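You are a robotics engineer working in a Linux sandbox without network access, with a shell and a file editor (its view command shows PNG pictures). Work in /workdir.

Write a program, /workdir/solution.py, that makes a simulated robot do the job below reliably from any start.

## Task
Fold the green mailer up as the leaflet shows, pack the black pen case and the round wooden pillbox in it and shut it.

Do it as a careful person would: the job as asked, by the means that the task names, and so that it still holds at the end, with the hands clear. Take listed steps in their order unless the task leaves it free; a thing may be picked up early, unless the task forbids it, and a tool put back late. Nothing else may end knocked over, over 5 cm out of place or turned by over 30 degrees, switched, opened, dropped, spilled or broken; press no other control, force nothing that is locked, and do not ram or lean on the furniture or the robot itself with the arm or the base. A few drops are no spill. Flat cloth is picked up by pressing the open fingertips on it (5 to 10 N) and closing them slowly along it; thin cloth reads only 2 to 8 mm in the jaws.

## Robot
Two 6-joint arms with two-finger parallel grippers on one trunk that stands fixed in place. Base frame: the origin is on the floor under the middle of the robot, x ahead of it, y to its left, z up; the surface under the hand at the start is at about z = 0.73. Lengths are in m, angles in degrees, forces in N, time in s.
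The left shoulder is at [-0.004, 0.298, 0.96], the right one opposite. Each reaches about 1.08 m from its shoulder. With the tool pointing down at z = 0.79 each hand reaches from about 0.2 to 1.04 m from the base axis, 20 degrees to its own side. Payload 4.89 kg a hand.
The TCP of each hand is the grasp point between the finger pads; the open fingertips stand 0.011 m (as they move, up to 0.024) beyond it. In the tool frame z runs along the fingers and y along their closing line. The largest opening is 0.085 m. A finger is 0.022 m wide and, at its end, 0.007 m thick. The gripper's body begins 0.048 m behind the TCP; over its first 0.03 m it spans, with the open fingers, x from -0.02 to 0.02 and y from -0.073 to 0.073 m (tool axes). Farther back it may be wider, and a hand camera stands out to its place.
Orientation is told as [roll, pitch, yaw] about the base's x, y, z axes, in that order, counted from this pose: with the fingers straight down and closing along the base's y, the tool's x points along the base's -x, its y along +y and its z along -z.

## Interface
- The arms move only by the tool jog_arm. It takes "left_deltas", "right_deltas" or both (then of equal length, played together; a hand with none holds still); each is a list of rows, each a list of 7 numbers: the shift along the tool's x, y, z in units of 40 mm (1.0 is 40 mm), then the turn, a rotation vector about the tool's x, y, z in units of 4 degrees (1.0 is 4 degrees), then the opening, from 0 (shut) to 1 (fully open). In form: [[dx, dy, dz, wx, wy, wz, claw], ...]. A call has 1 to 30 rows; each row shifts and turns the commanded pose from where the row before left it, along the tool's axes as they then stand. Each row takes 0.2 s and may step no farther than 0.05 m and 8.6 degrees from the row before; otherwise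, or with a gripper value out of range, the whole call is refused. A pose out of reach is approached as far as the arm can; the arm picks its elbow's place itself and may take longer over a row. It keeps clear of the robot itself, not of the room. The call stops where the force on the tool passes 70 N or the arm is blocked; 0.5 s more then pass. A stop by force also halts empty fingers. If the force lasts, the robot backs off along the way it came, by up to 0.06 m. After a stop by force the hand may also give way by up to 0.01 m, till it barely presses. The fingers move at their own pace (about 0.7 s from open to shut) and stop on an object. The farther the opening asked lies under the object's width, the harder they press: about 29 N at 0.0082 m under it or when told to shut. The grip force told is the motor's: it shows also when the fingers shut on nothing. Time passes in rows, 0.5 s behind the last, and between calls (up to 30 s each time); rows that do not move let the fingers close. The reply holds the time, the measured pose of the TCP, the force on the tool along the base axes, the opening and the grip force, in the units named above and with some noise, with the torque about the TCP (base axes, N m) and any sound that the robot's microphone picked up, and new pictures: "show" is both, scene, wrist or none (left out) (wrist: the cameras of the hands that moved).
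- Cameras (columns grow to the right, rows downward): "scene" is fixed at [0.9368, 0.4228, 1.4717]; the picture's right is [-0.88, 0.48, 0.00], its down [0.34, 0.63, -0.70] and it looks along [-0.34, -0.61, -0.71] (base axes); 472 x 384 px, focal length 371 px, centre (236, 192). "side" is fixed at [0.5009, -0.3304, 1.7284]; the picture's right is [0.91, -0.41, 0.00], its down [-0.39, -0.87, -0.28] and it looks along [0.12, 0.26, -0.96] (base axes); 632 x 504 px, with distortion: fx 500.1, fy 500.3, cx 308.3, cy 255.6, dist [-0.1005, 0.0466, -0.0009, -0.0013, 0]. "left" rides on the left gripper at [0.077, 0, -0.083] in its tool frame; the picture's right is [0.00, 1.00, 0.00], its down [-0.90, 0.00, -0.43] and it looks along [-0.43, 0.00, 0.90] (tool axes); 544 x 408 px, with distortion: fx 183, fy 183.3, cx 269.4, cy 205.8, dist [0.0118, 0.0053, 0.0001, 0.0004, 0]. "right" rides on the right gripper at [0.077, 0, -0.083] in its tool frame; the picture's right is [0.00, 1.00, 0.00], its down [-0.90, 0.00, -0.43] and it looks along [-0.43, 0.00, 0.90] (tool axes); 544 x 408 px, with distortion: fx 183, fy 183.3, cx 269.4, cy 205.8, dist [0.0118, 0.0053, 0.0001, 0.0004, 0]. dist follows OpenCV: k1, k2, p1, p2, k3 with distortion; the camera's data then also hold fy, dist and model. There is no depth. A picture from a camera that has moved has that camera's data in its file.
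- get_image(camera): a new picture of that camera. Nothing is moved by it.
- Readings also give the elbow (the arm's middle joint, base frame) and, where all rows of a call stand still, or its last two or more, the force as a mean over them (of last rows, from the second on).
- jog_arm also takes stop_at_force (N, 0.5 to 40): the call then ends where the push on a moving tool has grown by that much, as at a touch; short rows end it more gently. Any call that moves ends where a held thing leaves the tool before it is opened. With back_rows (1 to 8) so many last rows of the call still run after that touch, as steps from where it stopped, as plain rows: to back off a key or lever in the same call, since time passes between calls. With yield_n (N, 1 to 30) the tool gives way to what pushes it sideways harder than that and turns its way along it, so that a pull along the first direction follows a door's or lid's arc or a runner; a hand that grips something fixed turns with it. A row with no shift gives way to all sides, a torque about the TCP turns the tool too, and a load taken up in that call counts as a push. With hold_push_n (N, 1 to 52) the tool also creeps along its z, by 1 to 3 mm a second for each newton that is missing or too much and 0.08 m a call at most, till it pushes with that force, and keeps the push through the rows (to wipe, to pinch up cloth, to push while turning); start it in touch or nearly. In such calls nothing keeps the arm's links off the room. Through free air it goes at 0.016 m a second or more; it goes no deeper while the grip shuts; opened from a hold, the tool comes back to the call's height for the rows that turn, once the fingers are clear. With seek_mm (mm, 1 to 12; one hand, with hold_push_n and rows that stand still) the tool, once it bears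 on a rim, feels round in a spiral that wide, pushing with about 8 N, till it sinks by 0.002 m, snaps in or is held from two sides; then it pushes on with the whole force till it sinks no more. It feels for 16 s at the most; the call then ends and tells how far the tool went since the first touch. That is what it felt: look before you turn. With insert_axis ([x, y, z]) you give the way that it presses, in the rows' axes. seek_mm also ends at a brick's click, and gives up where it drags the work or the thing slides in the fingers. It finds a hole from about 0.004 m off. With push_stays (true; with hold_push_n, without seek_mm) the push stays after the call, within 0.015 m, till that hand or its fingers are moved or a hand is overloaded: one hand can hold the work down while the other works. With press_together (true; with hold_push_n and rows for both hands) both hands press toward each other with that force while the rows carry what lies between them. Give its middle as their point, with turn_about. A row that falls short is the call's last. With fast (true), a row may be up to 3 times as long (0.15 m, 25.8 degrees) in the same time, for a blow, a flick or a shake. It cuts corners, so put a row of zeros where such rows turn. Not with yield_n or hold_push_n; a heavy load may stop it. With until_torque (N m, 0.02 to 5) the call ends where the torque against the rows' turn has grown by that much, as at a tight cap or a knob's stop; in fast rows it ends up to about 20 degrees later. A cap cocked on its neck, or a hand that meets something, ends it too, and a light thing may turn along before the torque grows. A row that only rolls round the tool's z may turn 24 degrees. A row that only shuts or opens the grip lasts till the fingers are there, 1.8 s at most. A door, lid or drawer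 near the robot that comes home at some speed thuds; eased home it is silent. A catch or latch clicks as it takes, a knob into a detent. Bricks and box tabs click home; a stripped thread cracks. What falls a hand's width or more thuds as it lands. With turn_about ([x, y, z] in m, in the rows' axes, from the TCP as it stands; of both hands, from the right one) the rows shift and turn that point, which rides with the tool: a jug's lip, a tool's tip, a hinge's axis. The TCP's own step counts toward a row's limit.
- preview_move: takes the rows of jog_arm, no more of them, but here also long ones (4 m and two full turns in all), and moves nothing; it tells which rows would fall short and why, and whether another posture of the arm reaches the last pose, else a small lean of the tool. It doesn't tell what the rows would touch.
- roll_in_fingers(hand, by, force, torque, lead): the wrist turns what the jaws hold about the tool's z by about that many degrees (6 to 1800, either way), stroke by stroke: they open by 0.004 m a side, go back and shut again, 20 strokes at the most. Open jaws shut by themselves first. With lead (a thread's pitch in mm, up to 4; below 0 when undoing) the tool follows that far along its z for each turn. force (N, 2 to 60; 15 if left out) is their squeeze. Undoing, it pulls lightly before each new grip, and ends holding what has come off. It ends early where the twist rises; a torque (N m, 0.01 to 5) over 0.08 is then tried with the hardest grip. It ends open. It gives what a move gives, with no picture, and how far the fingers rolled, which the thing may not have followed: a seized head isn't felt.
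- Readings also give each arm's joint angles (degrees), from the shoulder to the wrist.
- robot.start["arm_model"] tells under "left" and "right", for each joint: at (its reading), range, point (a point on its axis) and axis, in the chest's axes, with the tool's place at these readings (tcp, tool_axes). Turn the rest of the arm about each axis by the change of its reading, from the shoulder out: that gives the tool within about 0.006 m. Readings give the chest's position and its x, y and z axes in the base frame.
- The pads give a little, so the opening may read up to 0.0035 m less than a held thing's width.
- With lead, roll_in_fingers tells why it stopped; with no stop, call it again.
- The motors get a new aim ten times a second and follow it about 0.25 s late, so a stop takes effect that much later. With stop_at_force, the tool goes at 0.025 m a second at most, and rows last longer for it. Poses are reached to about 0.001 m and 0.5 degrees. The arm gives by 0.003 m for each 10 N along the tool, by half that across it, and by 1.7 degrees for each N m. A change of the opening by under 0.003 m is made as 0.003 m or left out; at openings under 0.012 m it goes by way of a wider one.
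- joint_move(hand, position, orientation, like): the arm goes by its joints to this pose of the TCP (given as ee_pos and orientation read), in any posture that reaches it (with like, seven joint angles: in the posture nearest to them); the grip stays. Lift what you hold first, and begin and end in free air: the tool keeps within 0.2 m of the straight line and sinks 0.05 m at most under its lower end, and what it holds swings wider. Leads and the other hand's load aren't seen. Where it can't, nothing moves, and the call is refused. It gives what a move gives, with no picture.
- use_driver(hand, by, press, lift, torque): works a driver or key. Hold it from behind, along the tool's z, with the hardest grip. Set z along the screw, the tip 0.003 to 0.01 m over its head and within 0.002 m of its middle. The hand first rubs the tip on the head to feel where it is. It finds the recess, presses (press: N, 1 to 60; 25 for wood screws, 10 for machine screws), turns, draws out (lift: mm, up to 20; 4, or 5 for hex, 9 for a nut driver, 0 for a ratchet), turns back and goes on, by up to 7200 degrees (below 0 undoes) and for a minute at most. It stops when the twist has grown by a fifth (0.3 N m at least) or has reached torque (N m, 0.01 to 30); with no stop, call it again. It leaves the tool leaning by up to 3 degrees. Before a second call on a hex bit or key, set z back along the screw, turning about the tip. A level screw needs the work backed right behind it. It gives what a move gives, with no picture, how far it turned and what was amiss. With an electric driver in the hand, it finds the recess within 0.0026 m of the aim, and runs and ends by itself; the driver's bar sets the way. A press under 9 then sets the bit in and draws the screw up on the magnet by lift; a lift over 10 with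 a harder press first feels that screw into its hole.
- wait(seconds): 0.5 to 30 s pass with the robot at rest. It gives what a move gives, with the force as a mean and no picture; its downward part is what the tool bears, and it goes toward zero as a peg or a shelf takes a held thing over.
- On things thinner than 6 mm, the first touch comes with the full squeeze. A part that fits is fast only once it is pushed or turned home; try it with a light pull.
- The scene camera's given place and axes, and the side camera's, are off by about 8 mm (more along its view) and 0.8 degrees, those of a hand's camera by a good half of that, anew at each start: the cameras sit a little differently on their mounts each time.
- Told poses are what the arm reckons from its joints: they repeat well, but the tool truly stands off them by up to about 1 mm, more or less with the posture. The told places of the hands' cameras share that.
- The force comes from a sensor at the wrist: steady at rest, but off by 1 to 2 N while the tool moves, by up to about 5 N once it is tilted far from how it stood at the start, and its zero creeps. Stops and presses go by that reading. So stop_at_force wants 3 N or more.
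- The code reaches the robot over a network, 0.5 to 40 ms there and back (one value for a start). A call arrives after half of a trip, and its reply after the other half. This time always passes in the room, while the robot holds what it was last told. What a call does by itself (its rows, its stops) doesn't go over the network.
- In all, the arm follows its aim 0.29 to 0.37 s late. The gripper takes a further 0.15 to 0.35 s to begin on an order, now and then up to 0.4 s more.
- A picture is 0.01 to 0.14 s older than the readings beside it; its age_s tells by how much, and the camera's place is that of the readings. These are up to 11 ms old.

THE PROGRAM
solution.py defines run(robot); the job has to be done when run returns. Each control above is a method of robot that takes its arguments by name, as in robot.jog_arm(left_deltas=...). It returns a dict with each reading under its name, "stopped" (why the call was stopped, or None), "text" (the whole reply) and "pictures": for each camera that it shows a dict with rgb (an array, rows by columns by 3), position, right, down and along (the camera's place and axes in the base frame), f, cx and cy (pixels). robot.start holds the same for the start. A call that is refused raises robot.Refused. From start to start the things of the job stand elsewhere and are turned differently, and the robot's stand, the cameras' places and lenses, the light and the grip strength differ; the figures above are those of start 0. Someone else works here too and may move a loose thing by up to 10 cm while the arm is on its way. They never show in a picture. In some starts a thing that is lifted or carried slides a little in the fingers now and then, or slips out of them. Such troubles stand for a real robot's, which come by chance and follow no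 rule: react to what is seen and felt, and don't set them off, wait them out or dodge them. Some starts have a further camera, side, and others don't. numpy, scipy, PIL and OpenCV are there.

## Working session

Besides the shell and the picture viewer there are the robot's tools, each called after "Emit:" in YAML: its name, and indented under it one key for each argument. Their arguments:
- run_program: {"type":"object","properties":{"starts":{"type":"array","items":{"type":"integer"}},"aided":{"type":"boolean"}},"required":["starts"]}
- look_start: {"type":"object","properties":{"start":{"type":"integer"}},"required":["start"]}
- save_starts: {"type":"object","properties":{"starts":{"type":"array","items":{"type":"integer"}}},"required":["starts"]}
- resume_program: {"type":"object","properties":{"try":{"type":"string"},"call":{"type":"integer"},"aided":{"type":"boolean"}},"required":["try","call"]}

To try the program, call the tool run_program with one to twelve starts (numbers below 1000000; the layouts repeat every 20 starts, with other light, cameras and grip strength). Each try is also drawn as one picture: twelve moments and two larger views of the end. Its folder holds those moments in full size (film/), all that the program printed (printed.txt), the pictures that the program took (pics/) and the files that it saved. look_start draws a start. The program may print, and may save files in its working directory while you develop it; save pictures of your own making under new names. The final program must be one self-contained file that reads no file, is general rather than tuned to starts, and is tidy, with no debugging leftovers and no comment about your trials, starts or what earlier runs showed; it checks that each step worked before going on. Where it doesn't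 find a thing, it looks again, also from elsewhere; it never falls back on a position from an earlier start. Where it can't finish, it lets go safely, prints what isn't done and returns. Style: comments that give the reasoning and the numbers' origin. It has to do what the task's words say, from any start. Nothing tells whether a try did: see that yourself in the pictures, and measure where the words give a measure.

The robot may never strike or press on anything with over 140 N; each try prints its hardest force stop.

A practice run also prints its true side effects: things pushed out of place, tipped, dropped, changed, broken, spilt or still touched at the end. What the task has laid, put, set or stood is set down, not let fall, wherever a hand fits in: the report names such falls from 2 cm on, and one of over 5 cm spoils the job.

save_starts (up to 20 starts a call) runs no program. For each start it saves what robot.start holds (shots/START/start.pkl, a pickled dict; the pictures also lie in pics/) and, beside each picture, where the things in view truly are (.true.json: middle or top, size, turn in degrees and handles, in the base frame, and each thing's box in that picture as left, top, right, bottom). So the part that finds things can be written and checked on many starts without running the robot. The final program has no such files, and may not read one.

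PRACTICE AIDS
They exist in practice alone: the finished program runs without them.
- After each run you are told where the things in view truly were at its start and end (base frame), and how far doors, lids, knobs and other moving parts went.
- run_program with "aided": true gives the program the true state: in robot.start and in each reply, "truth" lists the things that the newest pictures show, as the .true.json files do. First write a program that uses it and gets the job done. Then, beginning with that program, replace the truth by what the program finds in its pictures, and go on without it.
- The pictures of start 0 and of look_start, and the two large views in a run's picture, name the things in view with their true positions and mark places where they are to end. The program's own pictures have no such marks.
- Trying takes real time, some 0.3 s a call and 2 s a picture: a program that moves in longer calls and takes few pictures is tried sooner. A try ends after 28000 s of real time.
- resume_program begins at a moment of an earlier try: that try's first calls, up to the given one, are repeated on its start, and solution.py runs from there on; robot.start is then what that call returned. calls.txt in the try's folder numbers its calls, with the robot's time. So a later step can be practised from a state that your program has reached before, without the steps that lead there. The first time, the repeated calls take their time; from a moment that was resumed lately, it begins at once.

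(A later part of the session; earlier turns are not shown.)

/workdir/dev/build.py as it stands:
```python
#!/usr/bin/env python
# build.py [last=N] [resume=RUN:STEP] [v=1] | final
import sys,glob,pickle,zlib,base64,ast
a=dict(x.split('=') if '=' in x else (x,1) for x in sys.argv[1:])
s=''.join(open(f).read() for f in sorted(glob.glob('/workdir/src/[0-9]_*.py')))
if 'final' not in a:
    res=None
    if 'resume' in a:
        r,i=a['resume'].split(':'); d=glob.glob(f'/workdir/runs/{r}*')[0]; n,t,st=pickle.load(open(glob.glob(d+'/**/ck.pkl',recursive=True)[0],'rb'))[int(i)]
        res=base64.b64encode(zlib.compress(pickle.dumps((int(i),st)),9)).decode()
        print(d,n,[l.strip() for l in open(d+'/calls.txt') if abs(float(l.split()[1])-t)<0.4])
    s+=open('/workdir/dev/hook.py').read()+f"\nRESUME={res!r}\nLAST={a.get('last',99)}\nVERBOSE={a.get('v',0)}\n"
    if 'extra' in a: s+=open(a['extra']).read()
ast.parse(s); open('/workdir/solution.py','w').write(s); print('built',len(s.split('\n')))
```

```bash
cd /workdir; cat dev/lg.sh; dev/lg.sh 049 0 | cut -c1-220 | head -120
```

```text
#!/bin/bash
# compact log: lg.sh RUN [from-step]
for f in /workdir/runs/$1*/log.txt; do echo "=== $f"; grep -v '^      #' $f | awk -v s=${2:-0} '/^[0-9]+ /{on=($1>=s)} on' | grep -v 'look1\|left the tool\|as was asked\|so far' | sed -E 's/array|[()]//g; s/\| .*//; s/ +/ /g' | cut -c1-200; done
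=== /workdir/runs/049_start117/log.txt
0 find the mailer
 find pen case 0.64 [261.6, 250.6], 58 true [267.8, 255.4, 9. ], 59, 0
 find pillbox 0.72 [217.7, 127.9], 88 true [220.8, 129.8, 10. ], 56, 0
 [look] t=18 [521.1 -22.6 -88.2] q=0.97 err=[0.4 0.9] 0.2 tilt=0 
 table [433. 17.4 -87.7] [-910. 609.5] 482 mounts [ 4.5 3.4 9.2 0. 0.3 -0.2] [ 4.1 -1.9 -2.7 0. 0.4 -0.7]
 pen case [ 780. -276. 150.] [0.785, -0.282, 0.739], 151.0
 pillbox [ 656. -236. 0.] [0.658, -0.239, 0.74], 148.0
1 fold up the front and back walls
 [look] t=56 [525.5 -22.9 -87.7] q=0.93 err=[0.1 0.5] -0.3 tilt=0 B~37 
 [look] t=126 [527.8 -22.5 -86.8] q=0.81 err=[0.5 0.2] -0.2 tilt=0 F~86 B~86 
2 fold in the right ears
 [look] t=164 [528.2 -22.3 -86.4] q=0.88 err=[-0.3 -0.2] -0.6 tilt=0 feR~92 beR~84 F~86 B~74 
3 fold in the left ears
 [look] t=203 [528.1 -22.1 -86. ] q=0.94 err=[-0.1 -0.1] 0.0 tilt=0 feL~92 beL~88 F~86 B~69 
4 roll in the left wall
 [look] t=224 [534.5 -21.5 -87.2] q=0.93 err=[ 0.5 -0.5] -0.8 tilt=0 F~87 B~69 
 >> 278.4 heard: click, click
 [look] t=293 [535. -21.5 -87.1] q=0.93 err=[ 0.5 -0. ] 0.1 tilt=0 outL~89 
 moved: why [ 99.9, 118.4], [16.8, 30.4], dtype=float32, [34.2, 43.5] routegap 19.987598 roles 1 1
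5 roll in the right wall
 >> 330.1 heard: click, click
 [look] t=350 [533. -20.7 -86.8] q=0.60 err=[0.3 1. ] -0.2 tilt=0 outR~88 
6 fold the right wing
 [look] t=380 [533.4 -19.5 -86.1] q=0.89 err=[ 0.4 -1.4] -0.9 tilt=0 wingR~87 lid~1 
7 fold the left wing
 [look] t=411 [534.3 -19.2 -86.2] q=0.88 err=[ 0.8 -1.4] 0.2 tilt=0 wingL~87 lid~1 
8 fold the flap
 [look] t=449 [535.6 -18.1 -85.5] q=0.86 err=[ 0.7 -1.6] -0.5 tilt=0 lid~-16 flap~57 
9 pack the pen case
 find pen case 0.87 [282.5, 229.2], 56 true [282.4, 228.2, 9. ], 57, 0
 [look] t=480 [537. -18.1 -85.6] q=0.86 err=[ 0.8 -2.1] -0.4 tilt=0 
 find pen case 0.86 [ 2.9, -1.7], 0 true [ 3.9, -1.3, 12. ], 0, 0
 [look] t=512 [537.2 -18. -85.6] q=0.85 err=[ 0.9 -1.2] -0.4 tilt=0 
 find pen case 0.86 [ 1.1, 34.5], 0 true [ 3.6, 34.6, 12. ], 1, 0
10 pack the pillbox
 find pillbox 0.89 [229.6, 104.6], 86 true [229.5, 103.6, 10. ], 54, 0
 [look] t=549 [537. -18. -85.7] q=0.85 err=[ 0.9 -1.1] -0.3 tilt=0 
 find pillbox 0.89 [ -1.5, -19.4], 86 true [ 0.5, -20.1, 13. ], 73, 0
11 shut the lid
 [look] t=590 [534.5 -18.3 -86.1] q=0.82 err=[0.7 0.4] 0.1 tilt=0 lid~108 flap~92 
 PRINT The mailer is folded, packed and shut.
=== /workdir/runs/049_start119/log.txt
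0 find the mailer
 find pen case 0.83 [400.5, -72.7], 24 true [405.7, -69. , 9. ], 26, 0
 find pillbox 0.74 [ 305.9, -147.1], 54 true [ 309.1, -144.4, 10. ], 62, 0
 [look] t=18 [456.8 57.7 -53.7] q=0.97 err=[-0.1 0.3] 0.7 tilt=0 
 table [296.9 -1.7 -90.3] [-827.2 581.7] 455 mounts [ 1.5 -0.8 3.2 0.2 0.2 0.4] [-1.4 4.1 -2.6 -0. 0.5 0.3]
 pen case [ 636. -308. 150.] [0.642, -0.31, 0.739], 152.0
 pillbox [ 520. -276. 0.] [0.524, -0.277, 0.74], 8.0
1 fold up the front and back walls
 [look] t=29 [457.1 58.1 -53.7] q=0.96 err=[ 0. -0.2] 0.7 tilt=0 
 [look] t=39 [398.4 42.4 -81.8] q=0.99 err=[-0.7 -0.3] -0.2 tilt=0 
 [look] t=44 [398.7 43.3 -81.8] q=0.98 err=[ 0.2 -0.7] -0.2 tilt=0 
 [look] t=52 [388.2 51.5 -88. ] q=0.96 err=[-0.5 -0.2] 0.0 tilt=0 
 [look] t=56 [388.4 52.2 -88.1] q=0.96 err=[ 0.2 -0.4] 0.1 tilt=0 
 [look] t=63 [386.2 53.9 -89.5] q=0.96 err=[-0.1 -0.2] 0.5 tilt=0 
 [look] t=96 [390.3 52.8 -88.8] q=0.96 err=[-0.2 -0.3] -0.2 tilt=0 B~37 
 [look] t=164 [393.2 52.5 -88.7] q=0.81 err=[-0.6 -1.2] -0.3 tilt=0 F~87 B~86 
 moved: why None routegap 80.0 roles 1 1
2 fold in the right ears
 [look] t=186 [427.9 66.6 -90.5] q=0.80 err=[-0.3 -0.9] 0.5 tilt=0 F~87 B~82 
 [look] t=225 [428.3 66.7 -90.7] q=0.86 err=[-0.3 -0.3] 0.7 tilt=0 feR~92 beR~86 F~87 B~70 
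 moved: why [ 6.6, 42.3], [92., 80.], dtype=float32, [37. , 73.5] routegap 80.0 roles 1 1
3 fold in the left ears
 [look] t=247 [ 443.4 66.4 -105.5] q=0.85 err=[-0.4 -0.5] 0.5 tilt=0 F~87 B~71 
 [look] t=285 [ 444.3 65. -105.7] q=0.92 err=[-0.8 -0.6] 0.7 tilt=0 feL~92 beL~88 F~87 B~67 
 moved: why [-0.4, 39.9], [80., 76.], dtype=float32, [73.9, 66.3] routegap 64.0 roles 1 1
4 roll in the left wall
 >> 338.6 heard: click, click
 [look] t=353 [ 444.9 66. -106.1] q=0.89 err=[ 0.3 -0.9] 0.1 tilt=0 outL~89 
5 roll in the right wall
 [look] t=375 [442.5 65.3 -90.6] q=0.89 err=[ 0.3 -0.5] 0.6 tilt=0 
 >> 415.4 heard: click, click
 [look] t=433 [440.9 65.3 -90.8] q=0.56 err=[0.3 1.1] -0.2 tilt=0 outR~89 
 moved: why [-45.2, 45. ], [119.2, 96.7], dtype=float32, [67.9, 88.5] routegap 84.725586 roles 1 1
6 fold the right wing
 [look] t=463 [442.1 65.5 -90.8] q=0.88 err=[-0.5 -1.1] -0.2 tilt=0 wingR~88 lid~1 
7 fold the left wing
 [look] t=493 [443.3 64.2 -91. ] q=0.86 err=[-0.8 -1.3] -0.0 tilt=0 wingL~87 lid~1 
8 fold the flap
 [look] t=531 [444.8 64.6 -91.2] q=0.86 err=[-0.3 -1.8] 0.2 tilt=0 lid~-15 flap~56 
9 pack the pen case
 find pen case 0.90 [371.4, 205. ], 62 true [370.4, 205. , 9. ], 63, 0
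 [look] t=562 [446.6 64.8 -91.3] q=0.82 err=[-0.1 -2.6] 0.3 tilt=0 
 find pen case 0.96 [ 0.1, -3. ], 1 true [-0.2, -1.6, 12. ], 0, 0
 [look] t=593 [447. 65. -91.3] q=0.83 err=[ 0.1 -3. ] 0.3 tilt=0 
 find pen case 0.91 [ 0.7, 33. ], 1 true [-0.8, 34. , 12. ], 0, 0
10 pack the pillbox
 find pillbox 0.89 [340.7, 84. ], -89 true [340.1, 85. , 10. ], -81, 0
 [look] t=631 [446.8 64.7 -91.4] q=0.83 err=[-0.2 -2.8] 0.4 tilt=0 
 find pillbox 0.88 [ -1. , -19.5], -89 true [ -0.9, -17.9, 13. ], -53, 0
11 shut the lid
 [look] t=671 [444.6 64.6 -91.7] q=0.82 err=[-0.4 -0.6] 0.7 tilt=0 lid~108 flap~92 
 PRINT The mailer is folded, packed and shut.
=== /workdir/runs/049_start122/log.txt
0 find the mailer
 find pen case 0.80 [ 149.6, -262.2], -65 true [ 153.2, -262.4, 9. ], -66, 0
 find pillbox 0.75 [ 8.4, -220.8], 31 true [ 11.6, -222.3, 10. ], 80, 0
 [look] t=20 [697.9 -69.9 -30.9] q=0.97 err=[ 1.5 -0.4] -0.1 tilt=0 
 table [496.9 -2.1 -90.2] [-740. 581.5] 460 mounts [ 3.2 6.3 7.8 -0. 0.1 0.7] [ 5.2 2.7 1. -0.4 -0.3 0.3]
 pen case [ 692. -372. 84.] [0.695, -0.374, 0.739], -97.0
 pillbox [ 592. -264. 0.] [0.594, -0.267, 0.74], -131.0
1 fold up the front and back walls
 [look] t=30 [697.4 -69. -30.9] q=0.96 err=[ 1.8 -0.1] -0.1 tilt=0 
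 [look] t=42 [581.8 -1. -76.7] q=0.98 err=[1.2 1. ] 0.7 tilt=0 
 [look] t=47 [581.9 -0.9 -76.7] q=0.98 err=[1.4 0.8] 0.7 tilt=0 
 [look] t=55 [584.7 28.7 -86.8] q=0.99 err=[0.8 1.3] -0.2 tilt=0 
 [look] t=60 [584.6 29. -86.8] q=0.97 err=[1.1 1.3] -0.2 tilt=0 
 [look] t=67 [584.8 34.1 -89.5] q=0.99 err=[1.1 1.2] 0.5 tilt=0 
 [look] t=99 [588.9 34. -89.1] q=0.95 err=[1. 0.1] 0.1 tilt=0 B~37 
 [look] t=168 [591.1 34.2 -89.2] q=0.83 err=[ 1.2 -0.1] 0.2 tilt=0 F~86 B~86 
 moved: why None routegap 40.0 roles 1 1
2 fold in the right ears
 [look] t=206 [590.3 33.8 -89.7] q=0.90 err=[0.8 0.7] 0.7 tilt=0 feR~92 beR~86 F~87 B~73 
3 fold in the left ears
 [look] t=246 [589.5 33.5 -89.8] q=0.94 err=[0.5 0.5] -0.2 tilt=0 feL~92 beL~90 F~87 B~68 
4 roll in the left wall
 >> 298.5 heard: click, click
 [look] t=313 [589. 33.7 -90.1] q=0.89 err=[1.7 0. ] 0.1 tilt=0 outL~89 
```

```bash
cd /workdir; dev/build.py v=1
```

```text
built 1593
```

Emit:
run_program:
  starts: [121,123,125,126,127,128]
  aided: true

```text
start 121: the program ran to its end; ended at 514 s after 286 calls; force stops 0; side effects: order pen broken; picture: runs/050_start121/film.png
truly, at the start (base frame, m): green mailer middle [0.697, -0.062, 0.731], turned 176.0 degrees; black pen case middle [0.505, -0.467, 0.739], turned -96.0 degrees; green mailer inside top [0.697, -0.066, 0.733], turned 176.0 degrees; round wooden pillbox middle [0.667, -0.46, 0.74], turned -74.0 degrees; green mailer right outer wall middle [0.572, -0.053, 0.731], turned to -0.0 degrees (shut 90.0, open 0.0); green mailer right wall top middle [0.536, -0.051, 0.731], turned to 0.0 degrees (shut 90.0, open 0.0); green mailer right front ear middle [0.589, 0.033, 0.731], turned to -0.0 degrees (shut 90.0, open 0.0);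 green mailer right inner wall middle [0.501, -0.048, 0.731], turned to 0.0 degrees (shut 90.0, open 0.0); green mailer right back ear middle [0.576, -0.141, 0.731], turned to 0.0 degrees (shut 90.0, open 0.0); green mailer front wall middle [0.704, 0.026, 0.731], turned to 0.0 degrees (shut 90.0, open 0.0); green mailer back wall middle [0.691, -0.151, 0.731], turned to -0.0 degrees (shut 90.0, open 0.0); green mailer right lid wing middle [0.579, -0.231, 0.731], turned to 0.0 degrees (shut 90.0, open 0.0); green mailer lid middle [0.685, -0.238, 0.731], turned to -0.0 degrees (shut 90.0, open 0.0); green mailer left front ear middle [0.819, 0.017, 0.731], turned to -0.0 degrees (shut 90.0, open 0.0); green mailer left outer wall middle [0.823, -0.071, 0.731], turned to -0.0 degrees (shut 90.0, open 0.0); green mailer left back ear middle [0.806, -0.158, 0.731], turned to 0.0 degrees (shut 90.0, open 0.0)
truly, at the end (base frame, m): green mailer middle [0.538, -0.059, 0.731], turned -89.0 degrees; black pen case middle [0.503, -0.471, 0.739], turned -101.0 degrees; green mailer inside top [0.542, -0.059, 0.733], turned -89.0 degrees; round wooden pillbox middle [0.667, -0.46, 0.74], turned -74.0 degrees; green mailer left lid wing middle [0.59, 0.025, 0.856], turned to 87.6 degrees (shut 90.0, open 0.0); green mailer tuck flap middle [0.613, -0.058, 0.923], turned to 56.7 degrees (shut 90.0, open 0.0); knurled brass nut middle [0.59, 0.295, 0.745], turned -90.0 degrees; green mailer left wall top middle [0.537, 0.031, 0.797], turned to 88.5 degrees (shut 90.0, open 0.0); steel bush middle [0.645, 0.295, 0.744], turned -90.0 degrees; black spacer middle [0.7, 0.295, 0.747], turned -90.0 degrees; steel bush middle [0.59, 0.345, 0.744], turned -90.0 degrees; small peg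 board middle [0.645, 0.32, 0.737], turned -90.0 degrees; steel bush middle [0.645, 0.345, 0.744], turned -90.0 degrees; green mailer lid middle [0.613, -0.058, 0.848], turned to -18.1 degrees (shut 90.0, open 0.0); green mailer left outer wall middle [0.537, 0.035, 0.764], turned to 89.6 degrees (shut 90.0, open 0.0); green mailer left inner wall middle [0.537, 0.027, 0.765], turned to 90.9 degrees (shut 90.0, open 0.0)
truly, parts that move: green mailer right outer wall turns from 90 (shut) to 0 (open) degrees: -0 at the start, -0.2 to 90.4 on the way, 89.6 at the end; green mailer right wall top turns from 90 (shut) to 0 (open) degrees: 0 at the start, 0 to 98.2 on the way, 93.5 at the end; green mailer right front ear turns from 90 (shut) to 0 (open) degrees: -0 at the start, -22.4 to 164.4 on the way, 89.5 at the end; green mailer right inner wall turns from 90 (shut) to 0 (open) degrees: 0 at the start, 0 to 111.2 on the way, 85.9 at the end; green mailer right back ear turns from 90 (shut) to 0 (open) degrees: 0 at the start, -21.9 to 155.3 on the way, 89.5 at the end; green mailer front wall turns from 90 (shut) to 0 (open) degrees: 0 at the start, 0 to 146.1 on the way, 89 at the end; green mailer back wall turns from 90 (shut) to 0 (open) degrees: -0 at the start, -0 to 145.6 on the way, 89.1 at the end; green mailer right lid wing turns from 90 (shut) to 0 (open) degrees: 0 at the start, 0 to 159.2 on the way, 88.8 at the end
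Trying again: the pen case is not between the fingers.
Trying again: the pen case is not between the fingers.
Given up: the pen case is not between the fingers. Not done: pack the pen case; pack the pillbox; shut the lid.

start 123: the program did not end by itself; ended at 26 s after 19 calls; force stops 0; side effects: none; picture: runs/050_start123/film.png
truly, at the start (base frame, m): green mailer middle [0.682, 0.003, 0.731], turned -78.0 degrees; black pen case middle [0.892, -0.365, 0.739], turned 115.0 degrees; green mailer inside top [0.686, 0.004, 0.733], turned -78.0 degrees; round wooden pillbox middle [0.627, -0.365, 0.74], turned 109.0 degrees; green mailer left front ear middle [0.573, 0.098, 0.731], turned to -0.0 degrees (shut 90.0, open 0.0); green mailer left outer wall middle [0.657, 0.126, 0.731], turned to -0.0 degrees (shut 90.0, open 0.0); green mailer left wall top middle [0.649, 0.161, 0.731], turned to 0.0 degrees (shut 90.0, open 0.0); green mailer left inner wall middle [0.642, 0.196, 0.731], turned to 0.0 degrees (shut 90.0, open 0.0); green mailer front wall middle [0.595, -0.015, 0.731], turned to 0.0 degrees (shut 90.0, open 0.0); green mailer left back ear middle [0.745, 0.133, 0.731], turned to 0.0 degrees (shut 90.0, open 0.0); green mailer back wall middle [0.77, 0.021, 0.731], turned to -0.0 degrees (shut 90.0, open 0.0); green mailer right front ear middle [0.62, -0.128, 0.731], turned to -0.0 degrees (shut 90.0, open 0.0); knurled brass nut middle [0.69, 0.345, 0.745], turned -90.0 degrees; green mailer right outer wall middle [0.708, -0.12, 0.731], turned to -0.0 degrees (shut 90.0, open 0.0); green mailer left lid wing middle [0.834, 0.143, 0.731], turned to 0.0 degrees (shut 90.0, open 0.0); steel bush middle [0.745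, 0.345, 0.744], turned -90.0 degrees
truly, at the end (base frame, m): green mailer middle [0.682, 0.003, 0.732], turned -78.0 degrees; black pen case middle [0.892, -0.365, 0.739], turned 115.0 degrees; green mailer inside top [0.686, 0.004, 0.733], turned -78.0 degrees; round wooden pillbox middle [0.627, -0.365, 0.74], turned 109.0 degrees; green mailer right outer wall middle [0.708, -0.12, 0.732], turned to -0.0 degrees (shut 90.0, open 0.0); green mailer right wall top middle [0.715, -0.156, 0.731], turned to 0.0 degrees (shut 90.0, open 0.0); green mailer right back ear middle [0.792, -0.092, 0.732], turned to 0.0 degrees (shut 90.0, open 0.0); green mailer right inner wall middle [0.723, -0.19, 0.732], turned to 0.0 degrees (shut 90.0, open 0.0); green mailer left back ear middle [0.745, 0.133, 0.732], turned to 0.0 degrees (shut 90.0, open 0.0); green mailer left inner wall middle [0.642, 0.196, 0.732], turned to -0.0 degrees (shut 90.0, open 0.0); green mailer left wall top middle [0.649, 0.161, 0.732], turned to -0.0 degrees (shut 90.0, open 0.0); green mailer right front ear middle [0.62, -0.128, 0.732], turned to 0.0 degrees (shut 90.0, open 0.0); steel bush middle [0.745, 0.345, 0.744], turned -90.0 degrees; knurled brass nut middle [0.69, 0.345, 0.745], turned -90.0 degrees; green mailer left lid wing middle [0.834, 0.143, 0.731], turned to 0.0 degrees (shut 90.0, open 0.0); black spacer middle [0.8, 0.345, 0.747], turned -90.0 degrees
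truly, parts that move: green mailer left front ear turns from 90 (shut) to 0 (open) degrees: -0 at the start, -0 to -0 on the way, -0 at the end; green mailer left outer wall turns from 90 (shut) to 0 (open) degrees: -0 at the start, -0 to -0 on the way, 0 at the end; green mailer left wall top turns from 90 (shut) to 0 (open) degrees: 0 at the start, 0 to 0 on the way, -0 at the end; green mailer left inner wall turns from 90 (shut) to 0 (open) degrees: 0 at the start, 0 to 0 on the way, -0 at the end; green mailer front wall turns from 90 (shut) to 0 (open) degrees: 0 at the start, 0 to 0 on the way, 0 at the end; green mailer left back ear turns from 90 (shut) to 0 (open) degrees: 0 at the start, 0 to 0 on the way, 0 at the end; green mailer back wall turns from 90 (shut) to 0 (open) degrees: -0 at the start, -0 to -0 on the way, -0 at the end; green mailer right front ear turns from 90 (shut) to 0 (open) degrees: -0 at the start, -0 to -0 on the way, 0 at the end

start 125: the program ran to its end; ended at 518 s after 285 calls; force stops 0; side effects: order pen broken; order pen is still touched; order pen was dropped, not set down; black pen case was let fall 24 cm into its place; picture: runs/050_start125/film.png
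truly, at the start (base frame, m): green mailer middle [0.612, -0.078, 0.731], turned -101.0 degrees; black pen case middle [0.65, -0.495, 0.739], turned -54.0 degrees; green mailer inside top [0.616, -0.079, 0.733], turned -101.0 degrees; round wooden pillbox middle [0.71, -0.34, 0.74], turned -108.0 degrees; green mailer left outer wall middle [0.637, 0.046, 0.731], turned to -0.0 degrees (shut 90.0, open 0.0); green mailer left front ear middle [0.549, 0.052, 0.731], turned to -0.0 degrees (shut 90.0, open 0.0); green mailer left wall top middle [0.644, 0.081, 0.731], turned to 0.0 degrees (shut 90.0, open 0.0); green mailer front wall middle [0.525, -0.061, 0.731], turned to 0.0 degrees (shut 90.0, open 0.0); green mailer left back ear middle [0.721, 0.018, 0.731], turned to 0.0 degrees (shut 90.0, open 0.0); green mailer back wall middle [0.7, -0.095, 0.731], turned to -0.0 degrees (shut 90.0, open 0.0); green mailer left inner wall middle [0.651, 0.115, 0.731], turned to 0.0 degrees (shut 90.0, open 0.0); green mailer left lid wing middle [0.806, -0.008, 0.731], turned to 0.0 degrees (shut 90.0, open 0.0); green mailer right outer wall middle [0.588, -0.202, 0.731], turned to -0.0 degrees (shut 90.0, open 0.0); green mailer lid middle [0.785, -0.112, 0.731], turned to -0.0 degrees (shut 90.0, open 0.0); green mailer right front ear middle [0.504, -0.174, 0.731], turned to -0.0 degrees (shut 90.0, open 0.0); green mailer right back ear middle [0.676, -0.208, 0.731], turned to 0.0 degrees (shut 90.0, open 0.0)
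truly, at the end (base frame, m): green mailer middle [0.599, -0.064, 0.731], turned -89.0 degrees; black pen case middle [0.666, -0.273, 0.975], turned 0.0 degrees; green mailer inside top [0.603, -0.064, 0.733], turned -89.0 degrees; round wooden pillbox middle [0.71, -0.34, 0.74], turned -108.0 degrees; green mailer right lid wing middle [0.652, -0.145, 0.856], turned to 89.5 degrees (shut 90.0, open 0.0); green mailer tuck flap middle [0.674, -0.063, 0.923], turned to 56.6 degrees (shut 90.0, open 0.0); green mailer right wall top middle [0.6, -0.154, 0.796], turned to 93.4 degrees (shut 90.0, open 0.0); green mailer left lid wing middle [0.651, 0.02, 0.856], turned to 88.0 degrees (shut 90.0, open 0.0); green mailer lid middle [0.674, -0.063, 0.848], turned to -18.7 degrees (shut 90.0, open 0.0); green mailer right back ear middle [0.632, -0.154, 0.763], turned to 89.5 degrees (shut 90.0, open 0.0); green mailer right outer wall middle [0.6, -0.157, 0.764], turned to 89.6 degrees (shut 90.0, open 0.0); green mailer right inner wall middle [0.6, -0.15, 0.764], turned to 86.0 degrees (shut 90.0, open 0.0); green mailer right front ear middle [0.568, -0.154, 0.763], turned to 89.5 degrees (shut 90.0, open 0.0); green mailer left wall top middle [0.598, 0.026, 0.797], turned to 88.2 degrees (shut 90.0, open 0.0); green mailer back wall middle [0.656, -0.063, 0.764], turned to 89.6 degrees (shut 90.0, open 0.0); knurled brass nut middle [0.64, 0.345, 0.745], turned -90.0 degrees
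truly, parts that move: green mailer left outer wall turns from 90 (shut) to 0 (open) degrees: -0 at the start, -1.4 to 90.5 on the way, 89.6 at the end; green mailer left front ear turns from 90 (shut) to 0 (open) degrees: -0 at the start, -20.5 to 165.1 on the way, 89.5 at the end; green mailer left wall top turns from 90 (shut) to 0 (open) degrees: 0 at the start, -0.3 to 89 on the way, 88.2 at the end; green mailer front wall turns from 90 (shut) to 0 (open) degrees: 0 at the start, 0 to 145.4 on the way, 89 at the end; green mailer left back ear turns from 90 (shut) to 0 (open) degrees: 0 at the start, -19 to 162.8 on the way, 89.5 at the end; green mailer back wall turns from 90 (shut) to 0 (open) degrees: -0 at the start, -0 to 144.5 on the way, 89.6 at the end; green mailer left inner wall turns from 90 (shut) to 0 (open) degrees: 0 at the start, 0 to 123 on the way, 91.1 at the end; green mailer left lid wing turns from 90 (shut) to 0 (open) degrees: 0 at the start, 0 to 157.6 on the way, 88 at the end
Trying again: the pen case is not between the fingers.
Trying again: the pen case is not between the fingers.
Given up: the pen case is not between the fingers. Not done: pack the pen case; pack the pillbox; shut the lid.

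start 126: the program ran to its end; ended at 599 s after 311 calls; force stops 0; side effects: none; picture: runs/050_start126/film.png
truly, at the start (base frame, m): green mailer middle [0.54, -0.033, 0.731], turned -73.0 degrees; black pen case middle [0.713, -0.317, 0.739], turned 153.0 degrees; green mailer inside top [0.544, -0.031, 0.733], turned -73.0 degrees; round wooden pillbox middle [0.552, -0.315, 0.74], turned -179.0 degrees; green mailer left back ear middle [0.591, 0.103, 0.731], turned to 0.0 degrees (shut 90.0, open 0.0); green mailer left outer wall middle [0.504, 0.088, 0.731], turned to -0.0 degrees (shut 90.0, open 0.0); green mailer back wall middle [0.626, -0.007, 0.731], turned to -0.0 degrees (shut 90.0, open 0.0); green mailer left wall top middle [0.493, 0.122, 0.731], turned to 0.0 degrees (shut 90.0, open 0.0); green mailer left inner wall middle [0.483, 0.156, 0.731], turned to 0.0 degrees (shut 90.0, open 0.0); green mailer left front ear middle [0.423, 0.052, 0.731], turned to -0.0 degrees (shut 90.0, open 0.0); green mailer left lid wing middle [0.678, 0.12, 0.731], turned to 0.0 degrees (shut 90.0, open 0.0); green mailer front wall middle [0.455, -0.058, 0.731], turned to 0.0 degrees (shut 90.0, open 0.0); green mailer lid middle [0.709, 0.019, 0.731], turned to -0.0 degrees (shut 90.0, open 0.0); green mailer right front ear middle [0.49, -0.168, 0.731], turned to -0.0 degrees (shut 90.0, open 0.0); green mailer right back ear middle [0.657, -0.117, 0.731], turned to 0.0 degrees (shut 90.0, open 0.0); green mailer right inner wall middle [0.597, -0.221, 0.731], turned to 0.0 degrees (shut 90.0, open 0.0)
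truly, at the end (base frame, m): green mailer middle [0.487, -0.015, 0.731], turned -88.0 degrees; black pen case middle [0.523, -0.015, 0.742], turned -88.0 degrees; green mailer inside top [0.491, -0.015, 0.733], turned -88.0 degrees; round wooden pillbox middle [0.47, -0.015, 0.743], turned -147.0 degrees; green mailer right wall top middle [0.489, -0.105, 0.796], turned to 93.5 degrees (shut 90.0, open 0.0); green mailer left wall top middle [0.484, 0.075, 0.796], turned to 90.6 degrees (shut 90.0, open 0.0); green mailer right back ear middle [0.52, -0.104, 0.762], turned to 89.5 degrees (shut 90.0, open 0.0); green mailer left back ear middle [0.515, 0.076, 0.762], turned to 89.5 degrees (shut 90.0, open 0.0); green mailer right lid wing middle [0.49, -0.097, 0.77], turned to 89.5 degrees (shut 90.0, open 0.0); green mailer left lid wing middle [0.485, 0.067, 0.77], turned to 89.1 degrees (shut 90.0, open 0.0); green mailer right outer wall middle [0.489, -0.109, 0.764], turned to 89.6 degrees (shut 90.0, open 0.0); green mailer left outer wall middle [0.484, 0.078, 0.764], turned to 89.6 degrees (shut 90.0, open 0.0); green mailer right inner wall middle [0.489, -0.102, 0.764], turned to 85.9 degrees (shut 90.0, open 0.0); green mailer left inner wall middle [0.484, 0.071, 0.764], turned to 88.8 degrees (shut 90.0, open 0.0); green mailer right front ear middle [0.458, -0.106, 0.763], turned to 89.5 degrees (shut 90.0, open 0.0); green mailer left front ear middle [0.452, 0.074, 0.763], turned to 89.5 degrees (shut 90.0, open 0.0)
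truly, parts that move: green mailer left back ear turns from 90 (shut) to 0 (open) degrees: 0 at the start, -20.6 to 162.2 on the way, 89.5 at the end; green mailer left outer wall turns from 90 (shut) to 0 (open) degrees: -0 at the start, -0.3 to 90.5 on the way, 89.6 at the end; green mailer back wall turns from 90 (shut) to 0 (open) degrees: -0 at the start, -0 to 145.2 on the way, 91.1 at the end; green mailer left wall top turns from 90 (shut) to 0 (open) degrees: 0 at the start, -0.3 to 91 on the way, 90.6 at the end; green mailer left inner wall turns from 90 (shut) to 0 (open) degrees: 0 at the start, 0 to 123 on the way, 88.8 at the end; green mailer left front ear turns from 90 (shut) to 0 (open) degrees: -0 at the start, -22.3 to 167.1 on the way, 89.5 at the end; green mailer left lid wing turns from 90 (shut) to 0 (open) degrees: 0 at the start, 0 to 158.8 on the way, 89.1 at the end; green mailer front wall turns from 90 (shut) to 0 (open) degrees: 0 at the start, 0 to 146.1 on the way, 89.3 at the end
The mailer is folded, packed and shut.

start 127: the program ran to its end; ended at 682 s after 422 calls; force stops 0; side effects: none; picture: runs/050_start127/film.png
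truly, at the start (base frame, m): green mailer middle [0.674, -0.064, 0.731], turned -65.0 degrees; black pen case middle [0.768, -0.421, 0.739], turned 27.0 degrees; green mailer inside top [0.678, -0.062, 0.733], turned -65.0 degrees; round wooden pillbox middle [0.585, -0.366, 0.74], turned 27.0 degrees; green mailer left inner wall middle [0.591, 0.115, 0.731], turned to 0.0 degrees (shut 90.0, open 0.0); green mailer left wall top middle [0.606, 0.083, 0.731], turned to 0.0 degrees (shut 90.0, open 0.0); green mailer left outer wall middle [0.621, 0.05, 0.731], turned to -0.0 degrees (shut 90.0, open 0.0); green mailer left front ear middle [0.546, 0.004, 0.731], turned to -0.0 degrees (shut 90.0, open 0.0); green mailer left back ear middle [0.705, 0.077, 0.731], turned to 0.0 degrees (shut 90.0, open 0.0); green mailer front wall middle [0.594, -0.101, 0.731], turned to 0.0 degrees (shut 90.0, open 0.0); green mailer left lid wing middle [0.79, 0.106, 0.731], turned to 0.0 degrees (shut 90.0, open 0.0); green mailer back wall middle [0.755, -0.027, 0.731], turned to -0.0 degrees (shut 90.0, open 0.0); knurled brass nut middle [0.64, 0.395, 0.745], turned -90.0 degrees; green mailer lid middle [0.834, 0.01, 0.731], turned to -0.0 degrees (shut 90.0, open 0.0); green mailer right front ear middle [0.643, -0.205, 0.731], turned to -0.0 degrees (shut 90.0, open 0.0); steel bush middle [0.695, 0.395, 0.744], turned -90.0 degrees
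truly, at the end (base frame, m): green mailer middle [0.596, 0.024, 0.731], turned -75.0 degrees; black pen case middle [0.768, -0.421, 0.739], turned 27.0 degrees; green mailer inside top [0.6, 0.025, 0.733], turned -75.0 degrees; round wooden pillbox middle [0.585, -0.366, 0.74], turned 27.0 degrees; steel bush middle [0.695, 0.445, 0.744], turned -90.0 degrees; steel bush middle [0.64, 0.445, 0.744], turned -90.0 degrees; steel bush middle [0.695, 0.395, 0.744], turned -90.0 degrees; small peg board middle [0.695, 0.42, 0.737], turned -90.0 degrees; black spacer middle [0.75, 0.395, 0.747], turned -90.0 degrees; knurled brass nut middle [0.64, 0.395, 0.745], turned -90.0 degrees; pale drilled blank middle [0.647, 0.712, 0.739], turned -110.0 degrees; dark drilled blank middle [0.771, 0.712, 0.739], turned -76.0 degrees; pen mandrel leaflet middle [1.013, 0.57, 0.863], turned -90.0 degrees; green mailer right lid wing middle [0.667, -0.042, 0.856], turned to 88.1 degrees (shut 90.0, open 0.0); green mailer right wall top middle [0.62, -0.063, 0.796], turned to 92.7 degrees (shut 90.0, open 0.0); green mailer right outer wall middle [0.621, -0.066, 0.764], turned to 89.6 degrees (shut 90.0, open 0.0)
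truly, parts that move: green mailer left inner wall turns from 90 (shut) to 0 (open) degrees: 0 at the start, 0 to 122.9 on the way, 90.5 at the end; green mailer left wall top turns from 90 (shut) to 0 (open) degrees: 0 at the start, -0.2 to 89.4 on the way, 88.9 at the end; green mailer left outer wall turns from 90 (shut) to 0 (open) degrees: -0 at the start, -0.2 to 90.5 on the way, 89.6 at the end; green mailer left front ear turns from 90 (shut) to 0 (open) degrees: -0 at the start, -22.3 to 166.8 on the way, 89.5 at the end; green mailer left back ear turns from 90 (shut) to 0 (open) degrees: 0 at the start, -19.4 to 159.6 on the way, 89.5 at the end; green mailer front wall turns from 90 (shut) to 0 (open) degrees: 0 at the start, 0 to 146.1 on the way, 89.3 at the end; green mailer left lid wing turns from 90 (shut) to 0 (open) degrees: 0 at the start, 0 to 158.3 on the way, 88 at the end; green mailer back wall turns from 90 (shut) to 0 (open) degrees: -0 at the start, -0 to 144.7 on the way, 89.6 at the end
Trying again: the pen case was not found.
Trying again: the pen case was not found.
Given up: the pen case was not found. Not done: pack the pen case; pack the pillbox; shut the lid.

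start 128: the program ran to its end; ended at 598 s after 312 calls; force stops 0; side effects: none; picture: runs/050_start128/film.png
truly, at the start (base frame, m): green mailer middle [0.635, 0.042, 0.731], turned -90.0 degrees; black pen case middle [0.559, -0.399, 0.739], turned -18.0 degrees; green mailer inside top [0.639, 0.042, 0.733], turned -90.0 degrees; round wooden pillbox middle [0.591, -0.289, 0.74], turned -89.0 degrees; green mailer left outer wall middle [0.634, 0.168, 0.731], turned to -0.0 degrees (shut 90.0, open 0.0); green mailer left front ear middle [0.547, 0.156, 0.731], turned to -0.0 degrees (shut 90.0, open 0.0); green mailer left wall top middle [0.634, 0.203, 0.731], turned to 0.0 degrees (shut 90.0, open 0.0); green mailer front wall middle [0.546, 0.041, 0.731], turned to 0.0 degrees (shut 90.0, open 0.0); green mailer left inner wall middle [0.634, 0.239, 0.731], turned to 0.0 degrees (shut 90.0, open 0.0); green mailer right inner wall middle [0.635, -0.156, 0.731], turned to 0.0 degrees (shut 90.0, open 0.0); green mailer left back ear middle [0.722, 0.157, 0.731], turned to 0.0 degrees (shut 90.0, open 0.0); green mailer back wall middle [0.724, 0.042, 0.731], turned to -0.0 degrees (shut 90.0, open 0.0); green mailer right wall top middle [0.635, -0.12, 0.731], turned to 0.0 degrees (shut 90.0, open 0.0); green mailer right front ear middle [0.547, -0.074, 0.731], turned to -0.0 degrees (shut 90.0, open 0.0); green mailer left lid wing middle [0.811, 0.148, 0.731], turned to 0.0 degrees (shut 90.0, open 0.0); green mailer right outer wall middle [0.635, -0.084, 0.731], turned to -0.0 degrees (shut 90.0, open 0.0)
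truly, at the end (base frame, m): green mailer middle [0.544, 0.038, 0.731], turned -89.0 degrees; black pen case middle [0.579, 0.034, 0.742], turned 92.0 degrees; green mailer inside top [0.548, 0.038, 0.733], turned -89.0 degrees; round wooden pillbox middle [0.526, 0.037, 0.743], turned -57.0 degrees; green mailer left wall top middle [0.542, 0.128, 0.796], turned to 93.4 degrees (shut 90.0, open 0.0); green mailer right wall top middle [0.546, -0.052, 0.796], turned to 93.5 degrees (shut 90.0, open 0.0); green mailer right back ear middle [0.577, -0.051, 0.762], turned to 89.5 degrees (shut 90.0, open 0.0); green mailer left back ear middle [0.573, 0.129, 0.762], turned to 89.5 degrees (shut 90.0, open 0.0); green mailer left lid wing middle [0.543, 0.12, 0.77], turned to 89.1 degrees (shut 90.0, open 0.0); green mailer right lid wing middle [0.547, -0.044, 0.77], turned to 89.1 degrees (shut 90.0, open 0.0); green mailer left outer wall middle [0.542, 0.132, 0.764], turned to 89.6 degrees (shut 90.0, open 0.0); green mailer right outer wall middle [0.546, -0.055, 0.764], turned to 89.6 degrees (shut 90.0, open 0.0); green mailer left inner wall middle [0.542, 0.124, 0.764], turned to 86.0 degrees (shut 90.0, open 0.0); green mailer right inner wall middle [0.546, -0.048, 0.764], turned to 85.8 degrees (shut 90.0, open 0.0); green mailer left front ear middle [0.51, 0.127, 0.763], turned to 89.5 degrees (shut 90.0, open 0.0); green mailer right front ear middle [0.514, -0.053, 0.763], turned to 89.5 degrees (shut 90.0, open 0.0)
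truly, parts that move: green mailer left outer wall turns from 90 (shut) to 0 (open) degrees: -0 at the start, -0.6 to 90.5 on the way, 89.6 at the end; green mailer left front ear turns from 90 (shut) to 0 (open) degrees: -0 at the start, -22.8 to 166.7 on the way, 89.5 at the end; green mailer left wall top turns from 90 (shut) to 0 (open) degrees: 0 at the start, -0.3 to 94.7 on the way, 93.4 at the end; green mailer front wall turns from 90 (shut) to 0 (open) degrees: 0 at the start, 0 to 146.3 on the way, 89.2 at the end; green mailer left inner wall turns from 90 (shut) to 0 (open) degrees: 0 at the start, 0 to 123.3 on the way, 86 at the end; green mailer right inner wall turns from 90 (shut) to 0 (open) degrees: 0 at the start, 0 to 111.9 on the way, 85.8 at the end; green mailer left back ear turns from 90 (shut) to 0 (open) degrees: 0 at the start, -19 to 160.8 on the way, 89.5 at the end; green mailer back wall turns from 90 (shut) to 0 (open) degrees: -0 at the start, -0 to 144.5 on the way, 91.2 at the end
The mailer is folded, packed and shut.
```

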